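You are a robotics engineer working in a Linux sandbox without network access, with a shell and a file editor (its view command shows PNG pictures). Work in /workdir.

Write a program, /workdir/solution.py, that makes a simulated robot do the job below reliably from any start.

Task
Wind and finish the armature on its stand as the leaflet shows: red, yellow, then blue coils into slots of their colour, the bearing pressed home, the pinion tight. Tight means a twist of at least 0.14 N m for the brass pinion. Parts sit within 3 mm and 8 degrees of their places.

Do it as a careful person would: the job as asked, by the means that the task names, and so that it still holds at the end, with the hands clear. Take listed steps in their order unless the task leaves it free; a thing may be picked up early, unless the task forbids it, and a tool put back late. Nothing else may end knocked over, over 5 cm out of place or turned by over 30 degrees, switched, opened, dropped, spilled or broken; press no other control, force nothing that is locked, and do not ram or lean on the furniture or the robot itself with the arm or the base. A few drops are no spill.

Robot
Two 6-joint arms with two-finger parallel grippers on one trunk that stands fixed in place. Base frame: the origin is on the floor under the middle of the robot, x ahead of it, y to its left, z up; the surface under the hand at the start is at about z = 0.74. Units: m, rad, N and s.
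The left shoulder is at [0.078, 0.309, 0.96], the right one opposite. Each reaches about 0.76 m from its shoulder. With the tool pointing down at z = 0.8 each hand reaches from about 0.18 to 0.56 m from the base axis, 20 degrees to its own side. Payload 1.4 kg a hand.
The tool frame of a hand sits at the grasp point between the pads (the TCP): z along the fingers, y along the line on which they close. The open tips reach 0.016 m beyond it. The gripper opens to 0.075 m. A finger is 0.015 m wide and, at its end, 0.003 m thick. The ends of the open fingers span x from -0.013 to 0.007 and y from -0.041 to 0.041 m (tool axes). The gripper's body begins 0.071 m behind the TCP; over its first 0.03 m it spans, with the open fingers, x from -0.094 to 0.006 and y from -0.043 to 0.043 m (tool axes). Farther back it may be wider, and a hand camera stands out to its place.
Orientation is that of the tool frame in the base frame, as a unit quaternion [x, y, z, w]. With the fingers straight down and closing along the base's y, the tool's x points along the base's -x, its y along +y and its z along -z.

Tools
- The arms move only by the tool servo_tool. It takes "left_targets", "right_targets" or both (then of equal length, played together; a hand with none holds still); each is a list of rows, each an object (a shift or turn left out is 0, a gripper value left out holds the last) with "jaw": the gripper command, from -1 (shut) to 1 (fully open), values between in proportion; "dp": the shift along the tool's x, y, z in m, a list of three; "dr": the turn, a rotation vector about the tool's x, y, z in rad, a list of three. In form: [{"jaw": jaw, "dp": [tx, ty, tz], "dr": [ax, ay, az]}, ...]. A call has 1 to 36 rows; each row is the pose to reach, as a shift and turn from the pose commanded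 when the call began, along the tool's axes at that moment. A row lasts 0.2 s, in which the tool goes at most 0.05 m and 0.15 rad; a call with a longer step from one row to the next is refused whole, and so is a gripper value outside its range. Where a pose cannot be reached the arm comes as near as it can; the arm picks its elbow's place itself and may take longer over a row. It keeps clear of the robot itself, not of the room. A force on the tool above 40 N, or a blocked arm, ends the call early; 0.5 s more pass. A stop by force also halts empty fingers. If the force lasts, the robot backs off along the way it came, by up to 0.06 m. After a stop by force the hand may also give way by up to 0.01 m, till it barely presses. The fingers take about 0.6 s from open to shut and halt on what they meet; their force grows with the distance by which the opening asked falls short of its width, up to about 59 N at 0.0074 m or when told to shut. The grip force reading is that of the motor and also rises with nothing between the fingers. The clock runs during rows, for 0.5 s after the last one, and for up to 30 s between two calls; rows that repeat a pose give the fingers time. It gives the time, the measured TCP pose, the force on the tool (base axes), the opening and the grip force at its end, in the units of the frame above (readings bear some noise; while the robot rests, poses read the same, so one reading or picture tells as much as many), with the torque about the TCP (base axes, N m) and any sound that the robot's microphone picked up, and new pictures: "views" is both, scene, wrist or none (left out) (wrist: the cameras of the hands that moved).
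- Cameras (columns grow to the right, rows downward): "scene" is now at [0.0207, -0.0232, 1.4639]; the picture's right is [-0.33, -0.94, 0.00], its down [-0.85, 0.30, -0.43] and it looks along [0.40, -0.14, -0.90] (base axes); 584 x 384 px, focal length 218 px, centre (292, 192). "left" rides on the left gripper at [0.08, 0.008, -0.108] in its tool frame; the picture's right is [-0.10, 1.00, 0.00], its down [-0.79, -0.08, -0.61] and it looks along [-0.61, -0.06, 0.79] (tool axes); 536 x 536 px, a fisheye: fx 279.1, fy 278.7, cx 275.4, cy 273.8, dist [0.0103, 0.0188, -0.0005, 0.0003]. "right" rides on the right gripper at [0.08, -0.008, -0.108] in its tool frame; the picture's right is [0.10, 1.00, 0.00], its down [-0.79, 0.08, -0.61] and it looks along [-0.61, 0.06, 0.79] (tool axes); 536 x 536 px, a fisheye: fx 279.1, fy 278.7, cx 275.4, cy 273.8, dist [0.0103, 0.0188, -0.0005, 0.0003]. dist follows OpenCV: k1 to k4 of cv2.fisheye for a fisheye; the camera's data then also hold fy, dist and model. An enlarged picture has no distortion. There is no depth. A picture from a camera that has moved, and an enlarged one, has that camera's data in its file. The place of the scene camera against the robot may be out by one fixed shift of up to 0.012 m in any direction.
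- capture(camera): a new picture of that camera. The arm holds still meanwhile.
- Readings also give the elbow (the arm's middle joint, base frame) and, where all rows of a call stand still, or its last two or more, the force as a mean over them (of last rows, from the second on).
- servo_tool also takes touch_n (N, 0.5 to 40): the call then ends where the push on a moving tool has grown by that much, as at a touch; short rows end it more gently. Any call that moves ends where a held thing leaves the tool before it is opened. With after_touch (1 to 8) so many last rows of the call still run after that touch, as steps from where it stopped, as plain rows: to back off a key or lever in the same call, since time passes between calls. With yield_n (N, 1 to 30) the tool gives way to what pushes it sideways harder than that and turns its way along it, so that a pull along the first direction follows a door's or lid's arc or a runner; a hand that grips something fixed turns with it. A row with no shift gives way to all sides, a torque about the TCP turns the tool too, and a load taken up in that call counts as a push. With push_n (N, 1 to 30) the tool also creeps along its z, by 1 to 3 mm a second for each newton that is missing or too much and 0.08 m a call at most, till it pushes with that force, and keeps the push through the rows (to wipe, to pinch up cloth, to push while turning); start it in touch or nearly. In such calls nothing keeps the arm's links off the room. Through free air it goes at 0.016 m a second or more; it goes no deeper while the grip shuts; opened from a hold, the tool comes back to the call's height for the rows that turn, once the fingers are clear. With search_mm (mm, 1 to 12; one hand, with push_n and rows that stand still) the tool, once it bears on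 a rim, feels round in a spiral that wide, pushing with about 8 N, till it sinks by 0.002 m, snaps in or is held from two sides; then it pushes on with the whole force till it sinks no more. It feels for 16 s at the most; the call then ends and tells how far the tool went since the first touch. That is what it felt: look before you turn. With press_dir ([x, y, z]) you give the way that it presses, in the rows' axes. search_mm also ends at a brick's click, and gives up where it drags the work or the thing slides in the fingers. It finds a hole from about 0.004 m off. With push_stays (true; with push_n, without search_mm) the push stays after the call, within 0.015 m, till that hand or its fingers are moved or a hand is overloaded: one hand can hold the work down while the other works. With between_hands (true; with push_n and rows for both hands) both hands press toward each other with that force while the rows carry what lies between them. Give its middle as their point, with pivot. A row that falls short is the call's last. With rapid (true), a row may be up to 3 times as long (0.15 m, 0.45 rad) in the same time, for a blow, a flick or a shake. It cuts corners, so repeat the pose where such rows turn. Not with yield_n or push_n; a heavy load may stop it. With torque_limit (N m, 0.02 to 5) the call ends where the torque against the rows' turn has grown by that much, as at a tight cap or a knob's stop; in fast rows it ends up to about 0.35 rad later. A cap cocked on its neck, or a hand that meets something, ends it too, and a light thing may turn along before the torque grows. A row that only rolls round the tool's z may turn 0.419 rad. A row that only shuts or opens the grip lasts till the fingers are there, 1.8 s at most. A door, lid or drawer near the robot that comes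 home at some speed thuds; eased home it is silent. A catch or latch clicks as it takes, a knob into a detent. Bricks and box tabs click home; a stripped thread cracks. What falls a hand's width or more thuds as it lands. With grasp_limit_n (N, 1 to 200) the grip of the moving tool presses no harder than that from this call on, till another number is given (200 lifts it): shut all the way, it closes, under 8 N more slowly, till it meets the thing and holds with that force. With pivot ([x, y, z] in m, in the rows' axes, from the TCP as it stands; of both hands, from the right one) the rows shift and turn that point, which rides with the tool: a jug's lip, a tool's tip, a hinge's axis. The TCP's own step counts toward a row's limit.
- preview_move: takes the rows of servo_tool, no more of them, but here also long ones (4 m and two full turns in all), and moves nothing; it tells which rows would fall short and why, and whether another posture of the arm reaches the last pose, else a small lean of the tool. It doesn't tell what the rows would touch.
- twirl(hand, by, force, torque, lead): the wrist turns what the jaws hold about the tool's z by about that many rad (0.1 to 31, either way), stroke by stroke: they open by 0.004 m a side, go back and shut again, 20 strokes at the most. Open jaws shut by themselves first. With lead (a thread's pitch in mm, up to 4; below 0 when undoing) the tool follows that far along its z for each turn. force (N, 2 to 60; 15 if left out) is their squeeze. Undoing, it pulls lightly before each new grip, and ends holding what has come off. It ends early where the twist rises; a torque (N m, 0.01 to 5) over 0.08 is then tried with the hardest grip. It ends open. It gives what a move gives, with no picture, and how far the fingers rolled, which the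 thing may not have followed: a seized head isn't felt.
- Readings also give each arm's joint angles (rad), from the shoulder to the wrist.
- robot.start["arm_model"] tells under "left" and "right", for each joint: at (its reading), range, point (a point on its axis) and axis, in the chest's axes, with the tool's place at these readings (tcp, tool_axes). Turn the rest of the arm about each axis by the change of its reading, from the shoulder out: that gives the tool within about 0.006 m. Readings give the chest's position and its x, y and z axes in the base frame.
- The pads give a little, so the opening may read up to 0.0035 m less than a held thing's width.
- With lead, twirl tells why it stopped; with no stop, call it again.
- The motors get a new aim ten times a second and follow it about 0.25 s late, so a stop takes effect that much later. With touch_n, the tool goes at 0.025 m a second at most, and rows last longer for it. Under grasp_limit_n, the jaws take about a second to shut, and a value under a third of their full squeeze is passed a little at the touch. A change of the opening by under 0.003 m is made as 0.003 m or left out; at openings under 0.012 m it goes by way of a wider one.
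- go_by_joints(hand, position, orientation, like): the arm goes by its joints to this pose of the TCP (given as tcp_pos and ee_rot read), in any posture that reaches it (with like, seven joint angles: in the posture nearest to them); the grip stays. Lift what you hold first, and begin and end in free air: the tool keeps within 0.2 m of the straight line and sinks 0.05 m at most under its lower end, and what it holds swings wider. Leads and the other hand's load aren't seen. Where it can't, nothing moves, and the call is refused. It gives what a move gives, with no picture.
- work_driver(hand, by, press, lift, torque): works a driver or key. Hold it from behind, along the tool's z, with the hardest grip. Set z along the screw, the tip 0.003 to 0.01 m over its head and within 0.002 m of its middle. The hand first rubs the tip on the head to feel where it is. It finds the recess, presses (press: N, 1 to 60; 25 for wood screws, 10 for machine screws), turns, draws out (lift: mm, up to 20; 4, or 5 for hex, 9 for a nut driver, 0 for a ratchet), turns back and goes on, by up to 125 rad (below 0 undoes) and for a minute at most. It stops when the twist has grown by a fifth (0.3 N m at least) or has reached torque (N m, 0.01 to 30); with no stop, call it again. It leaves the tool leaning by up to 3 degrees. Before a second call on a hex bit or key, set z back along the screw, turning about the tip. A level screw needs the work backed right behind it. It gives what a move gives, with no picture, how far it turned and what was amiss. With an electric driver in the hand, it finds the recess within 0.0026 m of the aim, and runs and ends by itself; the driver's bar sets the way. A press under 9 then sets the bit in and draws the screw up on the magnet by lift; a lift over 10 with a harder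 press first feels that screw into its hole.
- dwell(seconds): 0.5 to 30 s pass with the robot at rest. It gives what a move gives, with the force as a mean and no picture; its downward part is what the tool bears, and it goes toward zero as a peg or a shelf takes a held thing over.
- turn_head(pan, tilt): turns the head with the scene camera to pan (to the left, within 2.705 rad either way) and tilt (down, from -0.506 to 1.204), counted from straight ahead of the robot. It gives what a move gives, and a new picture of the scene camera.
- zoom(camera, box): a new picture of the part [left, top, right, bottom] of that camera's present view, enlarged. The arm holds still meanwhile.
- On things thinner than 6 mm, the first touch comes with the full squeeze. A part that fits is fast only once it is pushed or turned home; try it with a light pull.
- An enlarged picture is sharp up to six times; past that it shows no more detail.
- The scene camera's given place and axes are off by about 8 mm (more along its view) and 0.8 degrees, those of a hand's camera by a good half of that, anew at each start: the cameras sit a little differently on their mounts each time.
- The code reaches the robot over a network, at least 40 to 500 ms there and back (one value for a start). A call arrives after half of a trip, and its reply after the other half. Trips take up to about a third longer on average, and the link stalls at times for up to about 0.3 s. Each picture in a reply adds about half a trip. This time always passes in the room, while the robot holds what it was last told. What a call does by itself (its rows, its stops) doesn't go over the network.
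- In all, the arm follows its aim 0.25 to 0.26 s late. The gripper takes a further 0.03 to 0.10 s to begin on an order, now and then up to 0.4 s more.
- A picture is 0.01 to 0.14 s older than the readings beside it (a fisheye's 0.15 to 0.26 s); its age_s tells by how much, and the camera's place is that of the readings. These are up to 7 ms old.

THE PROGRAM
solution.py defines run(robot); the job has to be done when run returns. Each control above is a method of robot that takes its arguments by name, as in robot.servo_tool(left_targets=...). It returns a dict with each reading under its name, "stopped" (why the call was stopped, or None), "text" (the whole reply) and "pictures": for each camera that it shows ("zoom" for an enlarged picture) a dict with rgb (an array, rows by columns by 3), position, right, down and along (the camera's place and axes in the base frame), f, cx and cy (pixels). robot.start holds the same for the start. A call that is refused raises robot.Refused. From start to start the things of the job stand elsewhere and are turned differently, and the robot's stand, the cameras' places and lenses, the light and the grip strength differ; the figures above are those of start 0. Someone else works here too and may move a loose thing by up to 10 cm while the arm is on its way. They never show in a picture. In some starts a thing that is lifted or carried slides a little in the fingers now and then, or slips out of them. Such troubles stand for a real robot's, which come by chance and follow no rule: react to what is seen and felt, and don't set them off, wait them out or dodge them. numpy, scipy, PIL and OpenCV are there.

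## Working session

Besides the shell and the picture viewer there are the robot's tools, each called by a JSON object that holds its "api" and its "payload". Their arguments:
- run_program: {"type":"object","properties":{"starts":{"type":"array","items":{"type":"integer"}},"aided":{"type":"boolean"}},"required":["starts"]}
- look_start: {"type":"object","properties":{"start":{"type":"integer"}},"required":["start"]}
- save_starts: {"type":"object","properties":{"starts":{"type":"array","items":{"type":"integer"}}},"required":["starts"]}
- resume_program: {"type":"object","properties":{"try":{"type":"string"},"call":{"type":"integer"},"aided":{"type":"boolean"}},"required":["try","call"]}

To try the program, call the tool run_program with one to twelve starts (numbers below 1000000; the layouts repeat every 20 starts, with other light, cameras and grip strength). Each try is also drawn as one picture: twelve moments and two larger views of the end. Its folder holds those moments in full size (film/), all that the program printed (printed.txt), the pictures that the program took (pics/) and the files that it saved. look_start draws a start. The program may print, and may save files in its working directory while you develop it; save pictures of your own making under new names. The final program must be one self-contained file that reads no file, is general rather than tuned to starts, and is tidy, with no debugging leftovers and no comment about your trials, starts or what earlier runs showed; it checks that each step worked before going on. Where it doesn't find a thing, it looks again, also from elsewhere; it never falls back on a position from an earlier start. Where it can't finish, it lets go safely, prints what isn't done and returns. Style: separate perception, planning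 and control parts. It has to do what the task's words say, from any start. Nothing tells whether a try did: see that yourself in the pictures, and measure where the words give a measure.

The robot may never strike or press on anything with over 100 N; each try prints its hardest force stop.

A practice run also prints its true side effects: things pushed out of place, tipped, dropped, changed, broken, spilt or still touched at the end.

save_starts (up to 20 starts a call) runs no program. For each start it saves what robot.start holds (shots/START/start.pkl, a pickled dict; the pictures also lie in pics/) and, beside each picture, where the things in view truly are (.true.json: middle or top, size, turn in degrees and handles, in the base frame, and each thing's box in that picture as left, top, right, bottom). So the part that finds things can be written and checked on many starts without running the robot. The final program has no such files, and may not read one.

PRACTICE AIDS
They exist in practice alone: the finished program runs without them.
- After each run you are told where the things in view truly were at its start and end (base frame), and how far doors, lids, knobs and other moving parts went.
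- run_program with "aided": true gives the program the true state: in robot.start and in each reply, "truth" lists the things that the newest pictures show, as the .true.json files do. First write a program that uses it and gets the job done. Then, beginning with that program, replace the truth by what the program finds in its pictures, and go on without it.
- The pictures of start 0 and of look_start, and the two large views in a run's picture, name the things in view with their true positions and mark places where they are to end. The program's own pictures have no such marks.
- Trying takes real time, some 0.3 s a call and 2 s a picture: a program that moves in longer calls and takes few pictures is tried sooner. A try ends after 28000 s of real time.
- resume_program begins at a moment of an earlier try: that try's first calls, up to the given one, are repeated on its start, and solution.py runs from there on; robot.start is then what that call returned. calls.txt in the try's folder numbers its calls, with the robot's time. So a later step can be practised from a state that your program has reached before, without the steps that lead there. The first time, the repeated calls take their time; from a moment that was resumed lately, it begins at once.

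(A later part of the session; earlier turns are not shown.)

```bash
cd /workdir && cat src/55_plan.py src/57_grasps.py
```

```text
# ======================================================================================
# Planning: grasps and routes that keep clear of the things on the bench
# ======================================================================================

TIP, CORNER = np.array([(1.5, 0, 16), (5.5, 0, 16)]) * MM


def spanned(corners, count):
    """Points along the sides of a closed polygon."""
    corners = np.asarray(corners, float)
    return np.vstack([np.linspace(a, b, count, endpoint=False) for a, b in zip(corners, np.roll(corners, -1, 0))])


def hand_points(opening, mount):
    """Points on the fingers, the gripper's body, the wrist and the camera on its stalk, in the tool's frame."""
    half = opening / MM / 2
    fingers = [spanned([(6, side * y, z), (6, side * (y + thick), z), (back, side * (y + thick), z), (back, side * y, z)], 3)
               for side in (-1, 1) for y, thick, back, z in
               ((half, 3, -5, 16), (half, 5, -15, 5), (half, 8, -28, -10), (half, 14, -42, -27), (half, 22, -62, -45), (half, 30, -94, -62))]
    body = [spanned(rectangle(50, 50, z) - 44 * X, 6) for z in (-71, -105)]
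    wrist = rings((36, -135), (36, -170), (42, -210), count=10) - 44.5 * X
    camera = apply(mount, np.vstack([spanned(rectangle(12, 12, z), 2) for z in (-2, -26)]) * MM) / MM
    stalk = [np.linspace(camera.mean(0), (-15, 0, -150), 12) + corner for corner in rectangle(5, 5)[:, ::-1]]
    return np.vstack([*fingers, *body, wrist, camera, *stalk]) * MM


class Obstacles:
    """Named groups of upright blocks, each a level line with a radius and the height of its top."""

    def __init__(self):
        self.groups = {}

    def post(self, name, middle, *profile):
        self.groups[name] = [np.r_[middle[:2], middle[:2], radius * MM, BENCH + top * MM] for radius, top in profile]

    def walls(self, name, frame, *blocks):
        self.groups[name] = [np.r_[apply(frame, np.r_[a, 0] * MM)[:2], apply(frame, np.r_[b, 0] * MM)[:2], radius * MM, BENCH + top * MM]
                             for a, b, radius, top in blocks]

    def clearance(self, points, but=()):
        blocks = np.array([block for name, group in self.groups.items() if name not in but for block in group])
        way, offset = blocks[:, 2:4] - blocks[:, :2], points[:, None, :2] - blocks[:, :2]
        share = np.clip((offset * way).sum(-1) / ((way ** 2).sum(-1) + 1e-12), 0, 1)
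        beside = np.linalg.norm(offset - share[..., None] * way, axis=-1) - blocks[:, 4]
        above = points[:, 2:] - blocks[:, 5]
        return float(np.where((beside > 0) & (above > 0), np.hypot(beside, above), np.maximum(beside, above)).min())


def hand_at(tip, heading, tilt):
    """The tool's pose with the middle of the fingertips at this point."""
    axes = hand_axes(heading, tilt)
    return pose(tip - axes @ TIP, axes)


def within_reach(kinematics, goal):
    """The joints for this pose or, out of reach, for the pose leant outward by as little as will do."""
    across = np.cross(radial(kinematics.bearing(goal[:3, 3])), Z)
    for lean in np.arange(0, 31, 3) * DEG:
        joints = kinematics.solve(nudged(goal, np.r_[ORIGIN, lean * across]))
        if kinematics.margin(joints) > 2 * DEG:
            return joints
    return None


def nearest_pose(kinematics, goal):
    joints = within_reach(kinematics, goal)
    if joints is None:
        raise Unfinished(f"{goal[:3, 3].round(3)} is out of reach")
    return kinematics.forward(joints)


SEARCH_TILES = [(0.58, -0.2), (0.56, -0.4), (0.4, -0.45), (0.38, -0.25), (0.33, -0.05), (0.58, 0.02), (0.56, 0.25), (0.38, 0.3), (0.4, 0.1)]


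def vantage(kinematics, spot):
    """A pose high over the bench from which the hand's camera sees round this spot."""
    bearing = kinematics.bearing(spot)
    return nearest_pose(kinematics, hand_at(spot - 0.1 * radial(bearing) + 0.2 * Z, bearing, 5 * DEG))


def plan_route(kinematics, joints, goal, points, obstacles):
    """Joint waypoints to a goal that keep these points of the hand and its load clear, over the lowest way."""
    def room(first, second):
        count = int(np.abs(second - first).max() / 0.04) + 2
        return min(obstacles.clearance(apply(kinematics.forward(first + share * (second - first)), points))
                   for share in np.linspace(0, 1, count))

    start, end = kinematics.forward(joints), kinematics.forward(goal)
    wanted = [min(0.02, room(ends, ends) - 0.003) for ends in (joints, goal)]
    if room(joints, goal) > 0.02:
        return [goal]
    for height in np.arange(min(start[2, 3], end[2, 3]), 1.08, 0.015):
        up, down = (within_reach(kinematics, shifted(frame, max(height - frame[2, 3], 0) * Z)) for frame in (start, end))
        if up is None or down is None:
            continue
        if room(up, down) > min(0.02, room(up, up) - 0.002, room(down, down) - 0.002) > 0.008 \
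                and room(joints, up) > wanted[0] and room(down, goal) > wanted[1]:
            return [up, down, goal]
    return None


# ======================================================================================
# Planning: which hand carries a thing, and how it takes hold of it
# ======================================================================================

SEAT, SOCKET_FLOOR, CORE_WEIGHT = 105.7 * MM, BENCH + 11 * MM, 5.4
CORE_POINTS = rings((30, 0), (30, -26), (7, -60), (7, -94), count=12) * MM
COIL_DEPTH, COIL_ENTRY, COIL_GRIP = 34 * MM, 15 * MM, 20 * MM
COIL_WIDTH, COIL_OPENING = 50.4 * MM, 64 * MM
COIL_HOVER = pose((0, 3 * MM, 36 * MM))


def coil_mouths(name):
    """The two poses, in the core's frame, in which a coil of this colour stands on its slots."""
    first = 60 * list(COIL_COLOURS).index(name) - 90
    return [upright(ORIGIN, (first + half) * DEG) @ pose(5.95 * MM * Y) for half in (0, 180)]


def wound_core(name):
    """The core's shape while the coils of this colour go in."""
    return partial(core_shape, heads=COIL_HEIGHTS[name] - COIL_DEPTH / MM)


def rack_mouth(place, bow):
    return shifted(in_rack(place, bow), (RACK_TOP - RACK_FLOOR) * MM * Z)


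def coil_points(name):
    top = COIL_HEIGHTS[name]
    return np.array([(x, 0, z) for x in (-25, 25) for z in np.linspace(0, top - 5, 5)] + [(0, 6, top - 7), (0, 6, top)]) * MM


def lifted(frame, *heights):
    return [shifted(frame, height * Z) for height in heights]


def rating(hand, tools, opening, but=()):
    """How well a hand takes these poses: 0 with room to spare, below -20 if it does not."""
    margin = 20 * DEG
    for tool in tools:
        margin = min(margin, hand.kinematics.margin(hand.kinematics.solve(tool)))
        if margin < 3 * DEG:
            return -np.inf
    points = hand_points(opening, hand.mount)
    room = min(hand.obstacles.clearance(apply(tool, points), but) for tool in tools)
    return margin / DEG - 20 - 3 * max(8 - room / MM, 0)


def plan_core(hands, core, seat):
    """The hand, its grasp, and the way round that the core goes into the stand."""
    best = (-np.inf,)
    for hand in hands:
        for turn in np.arange(0, 360, 10) * DEG:
            grasp = hand_at(-13 * MM * Z, turn, 15 * DEG)
            for goal in (seat, seat @ upright(ORIGIN, np.pi)):
                cost = sum(wrap(facing(frame @ grasp) - hand.kinematics.bearing(frame[:3, 3])) ** 2 for frame in (core, goal))
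                if -cost > best[0]:
                    score = rating(hand, lifted(core @ grasp, 0, 0.06) + lifted(goal @ grasp, 0, 0.055), hand.OPEN, ("core",)) - cost
                    best = max(best, (score, hand, grasp, inverse(seat) @ goal), key=lambda plan: plan[0])
    if best[0] < -45:
        raise Unfinished("no hand can bring the core to the stand")
    return best[1:]


class Carry:
    """A hand and its grasp (the tool's pose in the thing's frame) for one move of a coil."""

    def __init__(self, hands, name, place, start, mouth, into):
        self.place, self.into, self.score = place, into, -np.inf
        for tilt in sorted(range(4, 49, 4), key=lambda tilt: abs(tilt - 27)):
            for hand in hands:
                for side in (1, -1):
                    cost = 0.2 * abs(tilt - 27) + 0.5 * max(tilt - 34, 0)
                    grasp = hand_at((COIL_HEIGHTS[name] * MM - COIL_GRIP) * Z, side * np.pi / 2, tilt * DEG)
                    if -cost > self.score:
                        score = min(rating(hand, lifted(start @ grasp, 0, 0.02, 0.04), COIL_OPENING, (place, "rack")),
                                    rating(hand, [mouth @ grasp, shifted(mouth @ COIL_HOVER @ grasp, 0.005 * Z)], COIL_OPENING,
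                                           (place, "rack") if into else (place, *ARMATURE))) - cost
                        if score > self.score:
                            self.score, self.hand, self.grasp = score, hand, grasp


def plan_coil(hands, bench, place, mouth):
    """The score and the moves that bring a coil to its slots: at once, or by way of a free place in the rack."""
    (name, bow), rack = bench.coils[place], bench.places["rack"]
    start, end = rack @ in_rack(place, bow), bench.places["core"] @ mouth
    direct = Carry(hands, name, place, start, end, None)
    best = direct.score, [direct]
    for free in sorted(set(range(len(RACK_PLACES))) - set(bench.coils) | {place}):
        for bow in (1, -1):
            if best[0] < -9:
                second = Carry(hands, name, free, rack @ in_rack(free, bow), end, None)
                if second.score - 5 > best[0]:
                    first = Carry(hands, name, place, start, rack @ rack_mouth(free, bow), (free, bow))
                    best = max(best, (first.score + second.score - 5, [first, second]), key=lambda plan: plan[0])
    return best


def plan_winding(hands, bench, name, mouths):
    """The first move toward putting the coils of this colour on these mouths, and the mouth that it is for."""
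    places = [place for place, coil in bench.coils.items() if coil[0] == name]
    plans = {(place, k): plan_coil(hands, bench, place, mouth) for place in places for k, mouth in enumerate(mouths)}
    pairings = [list(zip(order, range(len(mouths)))) for order in permutations(places, len(mouths))]
    if not pairings:
        raise Unfinished(f"a {name} coil is missing")
    pairs = max(pairings, key=lambda pairs: sum(plans[pair][0] for pair in pairs))
    pair = max(pairs, key=lambda pair: plans[pair][0])
    if plans[pair][0] < -40:
        raise Unfinished(f"no hand can bring a {name} coil to its slots")
    return plans[pair][1][0], pair[1]


RING_SEATS = {BAND: 1.2 * MM, COLLAR: 28.5 * MM, FAN: 36 * MM, BEARING: 46.9 * MM, PINION: 55.2 * MM}
RING_GRIPS = {BAND: 4 * MM, COLLAR: 2.8 * MM, FAN: 2.8 * MM, BEARING: 2.8 * MM, PINION: 8 * MM}
ARMATURE = ("core", "coils", *(f"fitted {ring.name}" for ring in RINGS))
TOP, SHOULDER, HEADS = SHAFT_TOP * MM, 47 * MM, 27 * MM
RING_GATES = {BAND: [(HEADS, 1 * MM)], COLLAR: [(TOP, 0.8 * MM), (SHOULDER, 0.5 * MM)],
              FAN: [(TOP, 0.8 * MM), (SHOULDER, 0.5 * MM)], BEARING: [(TOP, 0.45 * MM)], PINION: [(TOP, 0.45 * MM)]}
RING_DROPS = {BAND: 4 * MM, COLLAR: 36 * MM, FAN: 40 * MM, BEARING: 58 * MM, PINION: 62 * MM}
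RING_RESTS = {BAND: 3.5 * MM, COLLAR: 30.5 * MM, FAN: 38 * MM, BEARING: 52 * MM, PINION: 62.5 * MM}
SCREW_TILT, SCREW_OPENING, TIGHT = 10 * DEG, 38 * MM, 0.35


def ring_opening(ring):
    return min(2 * ring.radius + 18 * MM, Arm.OPEN)


def ring_squeeze(ring):
    return 15 if ring is BAND else 35


def ring_points(ring):
    return rings((ring.radius, 0), (ring.radius, ring.height), count=12)


def facing(tool):
    """The heading in which a hand's camera looks."""
    return np.arctan2(-tool[0, 1], tool[1, 1])


def over(core, height, grasp, heading):
    """The tool's pose that holds a ring on the core's axis, at this height."""
    return core @ upright(height * Z, heading - heading_of(core) - facing(grasp)) @ grasp


def best_heading(hand, tip, tilt, opening, heights, but):
    """The score and the heading with which a hand best brings its tips to a point and sees it."""
    best = -np.inf, 0.0
    for turn in sorted(range(-105, 106, 15), key=abs):
        cost, heading = 0.03 * abs(turn), hand.kinematics.bearing(tip) + turn * DEG
        if -cost > best[0]:
            tools = lifted(hand_at(tip, heading, tilt), *heights)
            sight = np.linspace(apply(tools[0], hand.mount[:3, 3]), tip + 0.02 * Z, 12)
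            blocked = max(0.012 - hand.obstacles.clearance(sight, but), 0) / MM
            best = max(best, (rating(hand, tools, opening, but) - cost - blocked, heading))
    return best


def plan_ring(hands, ring, place, core):
    """The hand, its tilt, and its headings on the bench and at the shaft, for fitting a ring."""
    best, grip, opening = (-np.inf,), RING_GRIPS[ring] * Z, ring_opening(ring)
    for tilt in (20, 25, 15, 30, 10, 35, 40):
        for hand in hands:
            cost = 0.3 * abs(tilt - 20)
            if -cost - 1 > best[0]:
                pick = best_heading(hand, place[:3, 3] + grip, tilt * DEG, opening, (0, 0.04), (ring.name,))
                put = best_heading(hand, apply(core, grip), tilt * DEG, opening, (RING_SEATS[ring], 0.09), ARMATURE)
                best = max(best, (pick[0] + put[0] - cost, hand, tilt * DEG, pick[1], put[1]), key=lambda plan: plan[0])
    if best[0] < -45:
        raise Unfinished(f"no hand can bring the {ring.name} to the shaft")
    return best[1:]


def plan_strokes(hands, tip):
    """The hand that turns farthest about the upright through this point, and its first and last heading."""
    best = (0.0,)
    for hand in hands:
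        bearing, ends = hand.kinematics.bearing(tip), []
        for way in (1, -1):
            fits = lambda turn: hand.kinematics.margin(hand.kinematics.solve(hand_at(tip, bearing + way * turn, SCREW_TILT))) > 6 * DEG
            ends.append(bearing + way * max(takewhile(fits, np.arange(0, 91, 10) * DEG), default=0))
        best = max(best, (ends[0] - ends[1], hand, *ends), key=lambda plan: plan[0])
    if best[0] < 30 * DEG:
        raise Unfinished("no hand can turn the pinion")
    return best[1:]
```

```bash
cd /workdir && cat src/60_arm.py src/65_hand.py src/70_bench.py
```

```text
# ======================================================================================
# Control: one arm with soft, sticky joints
# ======================================================================================

class Unfinished(Exception):
    """A step that could not be done."""


class Mishap(Unfinished):
    """Something went amiss that a fresh look and a new try may put right."""


def eased(rows):
    """The parts of a way that are done after each row, where it takes so many rows at full pace."""
    count = max(1, int(np.ceil(1.5 * rows)))
    even = np.arange(1, count + 1) / count
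    return even - 0.7 * np.sin(2 * np.pi * even) / (2 * np.pi)


class Arm:
    """Moves one arm by its joints, leading each by as much as its friction holds it back."""

    OPEN = 75 * MM
    STEP, TURN, ROWS, JERK = 0.045, 0.135, 36, 0.013
    SAG = np.array([-2, -3.2, -5.5, -0.7, -0.5, -0.5]) * 1e-3
    FRICTION = np.array([10.5, 33, 19.5, 27.5, 19, 17.5]) * 1e-3
    FRICTION_BY_REACH = np.array([0, 55, 0, 0, 0, 0]) * 1e-3
    PRELOAD = np.array([4, 0, 0, 0, 7, 7]) * 1e-3
    STIFFNESS = np.array([80.0, 80, 80, 10, 10, 10])
    READING_ERRORS = np.array([15, 15, 15, 60, 60, 60, 12, 12, 8]) * 1e-3
    SIGHTING_ERRORS = spread(3, 0.4, 0.7)

    def __init__(self, robot, side):
        self.robot, self.side = robot, side
        self.as_read = self.kinematics = Kinematics(robot.start, side)
        self.errors, self.doubt = np.zeros(9), np.diag(self.READING_ERRORS ** 2)
        self.aim, self.weight = self.as_read.home.copy(), 0.0
        self.leads = {sign: self.SAG + sign * self.FRICTION for sign in (-1, 1)}
        self.note(robot.start)

    def note(self, reply):
        """Takes in the readings of a reply; the joint angles are refined by the finer pose reading."""
        read = lambda name: np.array(reply[f"{self.side}_{name}"], float)
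        coarse = read("joint angles")[JOINTS]
        tool, jacobian = self.as_read.chain(coarse)
        miss = difference(pose(read("tcp_pos"), Rotation.from_quat(read("ee_rot")).as_matrix()), tool)
        weights = np.repeat([3.0, 0.5], 3)
        self.joints = coarse + np.linalg.lstsq(np.vstack([jacobian * weights[:, None], np.eye(6)]),
                                               np.r_[miss * weights, np.zeros(6)], rcond=None)[0]
        self.tool = self.kinematics.forward(self.joints)
        self.force, self.width, self.reply = read("force"), float(read("width")), reply

    def calibrate(self, seen, known):
        """Learns the errors of the readings from a landmark; returns where it is seen with them removed."""
        in_hand = inverse(self.tool) @ seen
        slope = np.hstack([self.kinematics.chain(self.joints)[1], np.eye(6, 3)])
        gain = self.doubt @ slope.T @ np.linalg.inv(slope @ self.doubt @ slope.T + np.diag(self.SIGHTING_ERRORS ** 2))
        self.errors = self.errors + gain @ difference(known @ inverse(in_hand), self.tool)
        self.doubt = self.doubt - gain @ slope @ self.doubt
        self.kinematics = self.as_read.corrected(self.errors)
        self.tool = self.kinematics.forward(self.joints)
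        return self.tool @ in_hand

    def send(self, aims, opening=None, **options):
        """Plays these joint aims, a row each; a step too long for one row is split."""
        aims = np.clip(aims, self.kinematics.low + 0.004, self.kinematics.high - 0.004)
        rows, last = [], self.aim
        for aim in aims:
            step = difference(self.as_read.forward(aim), self.as_read.forward(last))
            count = int(max(norm(step[:3]) / self.STEP, norm(step[3:]) / self.TURN)) + 1
            rows += [last + (aim - last) * (k + 1) / count for k in range(count)]
            last = aim
        jaw = {} if opening is None else {"jaw": float(np.clip(2 * opening / self.OPEN - 1, -1, 1))}
        for first in range(0, len(rows), self.ROWS):
            part = rows[first:first + self.ROWS]
            back = inverse(self.as_read.forward(self.aim))
            steps = [back @ self.as_read.forward(aim) for aim in part]
            targets = [{"dp": step[:3, 3].tolist(), "dr": rotation_vector(step[:3, :3]).tolist(), **jaw} for step in steps]
            self.note(self.robot.servo_tool(**{f"{self.side}_targets": targets}, **options))
            self.aim = self.joints.copy() if "the measured one" in self.reply["text"] else part[-1]
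            if self.reply["stopped"]:
                return False
        return True

    def aim_for(self, joints, ways=0):
        """The aim that draws each joint its way (1 or -1), or leaves it to friction with room to either side (0)."""
        rise = self.kinematics.chain(joints)[1][2]
        friction = (self.leads[1] - self.leads[-1]) / 2 + self.FRICTION_BY_REACH * (rise[3] - rise[1] - 0.44)
        middle = joints + self.weight * rise / self.STIFFNESS + (self.leads[1] + self.leads[-1]) / 2
        return middle + np.where(ways, ways * friction, self.PRELOAD)

    def led(self, path):
        """The aims that draw the joints along this path, which begins where they are."""
        aims, ways = [], np.zeros(6)
        for before, after in zip(path, path[1:]):
            moving = (np.abs(after - before) > 2e-4) & (np.abs(path - path[0]).max(0) > 1.5e-3)
            ways = np.where(moving, np.sign(after - before), ways)
            if not aims:
                aims.append(0.15 * self.aim_for(before) + 0.85 * self.aim_for(before, ways))
            aims.append(self.aim_for(after, ways))
        return aims

    def follow(self, path, opening=None, learn=0.0):
        """Runs along a joint path and comes to rest at its end; learns this share of what the joints fall short."""
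        path = np.array([self.joints, *path])
        aims = self.led(path)
        if not self.send(aims + [aims[-1], self.aim_for(path[-1])], opening):
            raise Mishap(self.reply["stopped"])
        way, miss = path[-1] - path[-2], np.clip(path[-1] - self.joints, -0.01, 0.01)
        for sign in (-1, 1):
            self.leads[sign] += learn * miss * ((sign * way > 2e-4) & (sign * (path[-1] - path[0]) > 0.002))

    def joints_for(self, goal, joints=None):
        joints = self.kinematics.solve(goal, joints)
        if self.kinematics.margin(joints) < 0:
            raise Unfinished(f"the {self.side} arm cannot reach {goal[:3, 3].round(3)}")
        return joints

    def travel(self, route, opening=None, pace=0.035):
        """Goes through free air by way of these joint angles."""
        path, last = [], self.joints
        for joints in route:
            step = difference(self.kinematics.forward(joints), self.kinematics.forward(last))
            length = max(norm(step[:3]), norm(step[3:]) / 3, np.abs(joints - last).max() / 3)
            if length > 1e-3 or joints is route[-1]:
                path += list(last + eased(length / pace)[:, None] * (joints - last))
                last = joints
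        self.follow(path, opening, 0.3)

    def line(self, goal, pace):
        step, joints, path = difference(goal, self.tool), self.joints, []
        swing = np.abs(self.joints_for(goal) - joints)[:4].max()
        for share in eased(max(norm(step[:3]), norm(step[3:]) / 3, swing / 3.5) / pace):
            joints = self.joints_for(nudged(self.tool, share * step), joints)
            path.append(joints)
        return path

    def slide(self, goal, opening=None, pace=0.008, learn=0.5):
        """Goes to a pose along a straight line."""
        self.follow(self.line(goal, pace), opening, learn)

    def dipped(self, point, depth):
        """The joints once the shoulder alone has lowered this point of the tool; that way it cannot stray."""
        shoulder = self.kinematics.chain(self.joints)[1][:, 1]
        rise = shoulder[2] + np.cross(shoulder[3:], point - self.tool[:3, 3])[2]
        return self.joints - depth / rise * np.eye(6)[1]

    def dip(self, point, depth, learn=0.0):
        step = self.dipped(point, depth) - self.joints
        self.follow(self.joints + eased(abs(depth) / 0.004)[:, None] * step, learn=learn)

    def push(self, force):
        """Bears down on what the tool touches, through the shoulder; tells whether something snapped home."""
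        aims = []
        for share in (0.15, 0.3, 0.45, 0.6, 0.75, 0.9, 1, 1, 1, 1, 0.75, 0.5, 0.25, 0):
            self.weight = -share * force
            aims.append(self.aim_for(self.joints, np.eye(6)[1]))
        self.send(aims)
        snapped = "snap" in str(self.reply.get("heard"))
        self.send([self.aim_for(self.joints)] * 2)
        return snapped

    def settle(self, goal, slack):
        """Slides to a pose and makes sure of its height."""
        self.slide(goal)
        for _ in range(3):
            if abs(self.tool[2, 3] - goal[2, 3]) > slack:
                self.dip(self.tool[:3, 3], self.tool[2, 3] - goal[2, 3], 0.8)

    def trim(self, point, shift, tolerance, turn=0.0):
        """Shifts a point of the tool sideways, and turns it about the upright, by the wrist's joints alone.

        A joint at rest breaks loose with a jerk, so for a small step it goes past its goal and comes back.
        """
        carried, goal, start = apply(inverse(self.tool), point), point + shift, self.tool
        for _ in range(14):
            point, jacobian = apply(self.tool, carried), self.kinematics.chain(self.joints)[1][:, 3:]
            slope = np.vstack([(jacobian[:3] + np.cross(jacobian[3:].T, point - self.tool[:3, 3]).T)[:2], jacobian[5]])
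            miss, step = np.r_[(goal - point)[:2], turn - difference(self.tool, start)[5]], np.zeros(6)
            count = 3 if abs(miss[2]) > 0.8 * DEG else 2
            step[3:3 + count] = np.linalg.solve(slope[:count, :count], miss[:count])
            step[3:5] *= np.abs(step[3:5]) * np.linalg.norm(slope[:2, :2], axis=0) > 0.65 * tolerance
            if not step.any():
                return
            past = self.joints + step + np.sign(step) * (np.abs(step) < self.JERK) * self.JERK
            self.follow([past, past, self.joints + step], learn=0.2)

    def swung(self, point, turns):
        """The path that turns the hand about the upright through a point while shoulder and elbow stand still."""
        free, weights = [0, 3, 4, 5], np.array([1, 1, 0.2, 0.03, 0.03, 0.3])
        path, joints = [], self.joints.copy()
        for turn in turns:
            goal = upright(point, turn) @ pose(-point) @ self.tool
            for _ in range(3):
                tool, jacobian = self.kinematics.chain(joints)
                joints[free] += np.linalg.lstsq(jacobian[:, free] * weights[:, None], difference(goal, tool) * weights, rcond=None)[0]
            path.append(joints.copy())
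        return path

    def swing(self, point, turn):
        self.follow(self.swung(point, turn * eased(abs(turn) / 0.125)))

    def twist(self, point, turn, torque):
        """Turns what the fingers hold, step by step, till it resists with this torque; tells whether it did."""
        way, resisted = int(np.sign(turn * self.kinematics.chain(self.joints)[1][5, 5])), 0.0
        for aim in self.led(np.array([self.joints, *self.swung(point, np.arange(0, turn, np.sign(turn) * 0.05)[1:])])):
            if resisted < torque and self.send([aim]):
                resisted = way * (self.aim - self.joints - self.leads[way])[5] * self.STIFFNESS[5]
                log("    twist %.2f" % resisted, "%.1f" % (self.joints[5] / DEG), "w %.1f" % (self.width / MM))  #dev
        self.send([self.aim_for(self.joints)] * 2)
        return resisted >= torque

    def set_jaw(self, opening, rows=1, **options):
        self.send([self.aim] * rows, opening, **options)


# ======================================================================================
# Control: cameras, and an arm that sees what it does
# ======================================================================================

class Camera:
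    def __init__(self, robot, name, picture):
        self.robot, self.name = robot, name
        self.lens, self.white = View(picture), bench_white(picture)

    def look(self, point, radius):
        """An enlarged picture that shows this much round a point."""
        half = radius * self.lens.pixels_per_metre(point) * self.lens.size / self.lens.size.min()
        half = np.clip(half, self.lens.size / 12, 0.45 * self.lens.size)
        middle = np.clip(self.lens.project(point), half, self.lens.size - half)
        box = np.rint(np.r_[middle - half, middle + half]).astype(int).tolist()
        view = View(self.robot.zoom(camera=self.name, box=box)["pictures"]["zoom"], self.white)
        view.pose = self.lens.pose
        return view


def locate(view, shape, guess, leeway, reach):
    """Finds a shape within reach of where it is guessed to be."""
    start, _ = slide_onto(view, shape, guess, reach)
    return fit_shape([view], shape, guess, leeway, min(reach / 2, 3 * MM), start)


class Hand(Arm):
    """An arm with its camera, which keeps clear of the obstacles."""

    def __init__(self, robot, side, obstacles):
        super().__init__(robot, side)
        self.camera = Camera(robot, side, robot.start["pictures"][side])
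        self.mount = inverse(self.tool) @ self.camera.lens.pose
        self.obstacles, self.parked = obstacles, False
        self.grasp, self.load, self.source, self.gripped = None, np.zeros((0, 3)), None, 0.0

    def look(self, point, radius):
        self.camera.lens.pose = self.tool @ self.mount
        return self.camera.look(point, radius)

    def find_fingers(self):
        """Learns how the camera truly sits from where it sees the fingers."""
        view, shape = self.look(self.tool[:3, 3], 0.058), partial(fingers_shape, self.width)
        sight = unit(self.tool[:3, 3] - view.eye)
        starts = [slide_onto(view, shape, shifted(self.tool, depth * sight), 0.016)[0] for depth in (-0.008, 0, 0.008)]
        fit = max((fit_shape([view], shape, self.tool, spread(8, 0.6, 0.6), 4 * MM, start) for start in starts), key=lambda fit: fit.share)
        if fit.share > 0.6:
            self.mount = inverse(fit.pose) @ view.pose
        return fit.share > 0.6

    def go(self, goal, opening=None):
        """Goes to a pose over whatever stands in the way."""
        points, self.parked = hand_points(max(self.width, opening or 0), self.mount), False
        if self.grasp is not None:
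            points = np.vstack([points, apply(inverse(self.grasp), self.load)])
        route = plan_route(self.kinematics, self.joints, self.joints_for(goal), points, self.obstacles)
        if route is None:
            raise Unfinished(f"the {self.side} hand has no free way to {goal[:3, 3].round(3)}")
        self.travel(route, opening)

    def park(self):
        out = 1 if self.side == "left" else -1
        if not self.parked:
            self.go(pose((0.22, out * 0.5, 1.0), hand_axes(out * 45 * DEG, 10 * DEG)), self.OPEN)
        self.parked = True

    @property
    def held(self):
        """The pose of the thing in the fingers."""
        return self.tool @ inverse(self.grasp)

    def rise(self, height):
        """Goes straight up or, at the end of its reach, swings up by the shoulder."""
        goal = shifted(self.tool, height * Z)
        if self.kinematics.margin(self.kinematics.solve(goal)) > 2 * DEG:
            self.slide(goal, learn=0)
        else:
            self.dip(self.tool[:3, 3], -height)

    def line_up(self, sight, point, tolerance, slack=3 * MM):
        """Looks and corrects till a point of the tool is where the goal that sight() gives would put it."""
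        for _ in range(8):
            goal = sight()
            miss, turn = apply(goal, point()) - apply(self.tool, point()), difference(goal, self.tool)[3:]
            if abs(miss[2]) > slack or norm(miss[:2]) > 4 * MM or norm(turn) > 2.5 * DEG:
                self.slide(goal)
            elif norm(miss[:2]) > tolerance or abs(turn[2]) > 1.5 * DEG:
                self.trim(apply(self.tool, point()), miss, tolerance, turn[2])
            else:
                return
        raise Mishap(f"the {self.side} hand does not come to rest where it should")

    def grip(self, name, width, force):
        """Shuts the fingers on a thing of this width."""
        self.set_jaw(width - 10 * MM, 3, grasp_limit_n=force)
        if not -4.5 * MM < self.width - width < 2.5 * MM:
            raise Mishap(f"the {name} is not between the fingers")
        self.gripped = self.width

    def lift(self, grasp, load, height, weight=0.0):
        """Takes up what the fingers have gripped; load is its outline, as points in its own frame."""
        self.grasp, self.load, self.weight, self.source = grasp, load, weight, self.tool
        self.rise(height)

    def release(self, opening):
        if self.weight:
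            self.weight = 0.0
            self.send([self.aim_for(self.joints)] * 2)
        self.set_jaw(min(opening, self.OPEN), 3)
        self.grasp = self.source = None

    def withdraw(self):
        """Puts back where it came from what is still carried, lets go and parks."""
        if self.parked:
            return
        self.set_jaw(None)
        if self.source is not None and abs(self.width - self.gripped) < 3.5 * MM:
            with suppress(Unfinished):
                self.go(shifted(self.source, 0.04 * Z))
                self.slide(self.source, learn=0)
        self.weight *= self.width > self.gripped - 3.5 * MM
        self.release(self.width + 14 * MM)
        with suppress(Unfinished):
            self.rise(0.03)
        self.park()


# ======================================================================================
# The job: where things are, and looking for them
# ======================================================================================

class Bench:
    """What is known of the things on the bench, from the head's camera."""

    TILES = [(0.47, -0.3), (0.47, -0.02), (0.47, 0.2), (0.33, -0.45), (0.6, -0.45), (0.3, -0.15), (0.6, -0.15), (0.35, 0.3)]

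    def __init__(self, robot):
        self.robot, self.obstacles = robot, Obstacles()
        self.places, self.coils, self.leaflet, self.camera = {}, {}, None, None
        self.obstacles.post("unseen", ORIGIN, (1000, 175))

    def turn_head(self, pan=-0.2, tilt=0.8):
        self.camera = Camera(self.robot, "scene", self.robot.turn_head(pan=pan, tilt=tilt)["pictures"]["scene"])

    def note_leaflet(self):
        self.leaflet = find_leaflet(self.camera.look(np.array([0.55, -0.08, BENCH]), 0.36))
        if self.leaflet is not None:
            left, right = self.leaflet
            frame = upright(right, np.arctan2(*(left - right)[1::-1]))
            self.obstacles.walls("leaflet", frame, *[((0, -20 - 0.25 * top), (norm(left - right) / MM, -20 - 0.25 * top), 30, top)
                                                     for top in (40, 90, 150, 210, 280)])

    def could_stand(self, thing, eye, point):
        taken = [name for name in ("stand", "rack", "holder") if name in self.obstacles.groups and name != thing.name]
        free = all(self.obstacles.clearance(point[None], set(self.obstacles.groups) - {name}) > 0 for name in taken)
        foot = np.r_[point[:2], BENCH]
        return 0.18 < point[0] < 0.78 and abs(point[1]) < 0.7 and free and before_leaflet(self.leaflet, eye, foot)

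    def survey(self, things, look=None, tiles=TILES, radius=0.17):
        """Looks over the bench for these things, with the head unless told otherwise; returns those not found."""
        missing, look = list(things), look or self.camera.look
        for x, y in tiles:
            if not missing:
                break
            view = look(np.array([x, y, BENCH]), radius)
            for thing in list(missing):
                for guess, score in thing.sightings(view, partial(self.could_stand, thing, view.eye))[:2]:
                    if score > 0.45 and self.confirm(thing, guess, look):
                        missing.remove(thing)
                        break
        return missing

    def confirm(self, thing, guess, look):
        view = look(guess[:3, 3], thing.radius * 1.6 + 0.01)
        start, score = thing.best_heading(view, guess, 4 * MM) if not thing.squared else slide_onto(view, thing.shape, guess, 0.012)
        fit = fit_shape([view], thing.shape, start, spread(8, 0.7, 4), 3 * MM)
        log("  found", thing.name, mm(on_bench(view, fit.pose, thing.origin)[:3, 3]), "%.2f %.2f" % (score, fit.share))  #dev
        if score < 0.5 and fit.share < 0.5:
            return False
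        self.note(thing, upright(on_bench(view, fit.pose, thing.origin)[:3, 3], wrap(heading_of(fit.pose), np.pi)))
        return True

    def note(self, thing, frame):
        self.places[thing.name] = frame
        if thing is STAND:
            self.obstacles.walls("stand", frame, *[((x, -45), (x, 45), 18, 14) for x in (-33, 0, 33)], ((0, 0), (0, 0), 21, 43))
        elif thing is RACK:
            self.obstacles.walls("rack", frame, *[((x, -110), (x, 110), 19, RACK_TOP) for x in (-18, 18)])
        elif thing is CORE:
            top = (frame[2, 3] - BENCH) / MM
            self.obstacles.post("core", frame[:3, 3], (30, top), (7, top + 29), (5.5, top + 67))
            if "stand" not in self.places or norm((frame - self.places["stand"])[:2, 3]) > 0.04:
                self.obstacles.post("holder", frame[:3, 3], (26, 28))
        else:
            self.obstacles.post(thing.name, frame[:3, 3], (thing.radius / MM, thing.height / MM))

    def note_coil(self, place, name, bow):
        self.coils[place] = name, bow
        y = RACK_PLACES[place] + 2 * bow
        self.obstacles.walls(place, self.places["rack"], ((-21, y), (21, y), 4.5, RACK_FLOOR + COIL_HEIGHTS[name]))

    def survey_coils(self):
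        rack = self.places["rack"]
        for place in list(self.coils):
            self.forget(place)
        for place, coil in find_coils(self.camera.look(rack[:3, 3] + 0.03 * Z, 0.095), rack).items():
            self.note_coil(place, *coil)

    def forget(self, name):
        for record in (self.places, self.coils, self.obstacles.groups):
            record.pop(name, None)
```

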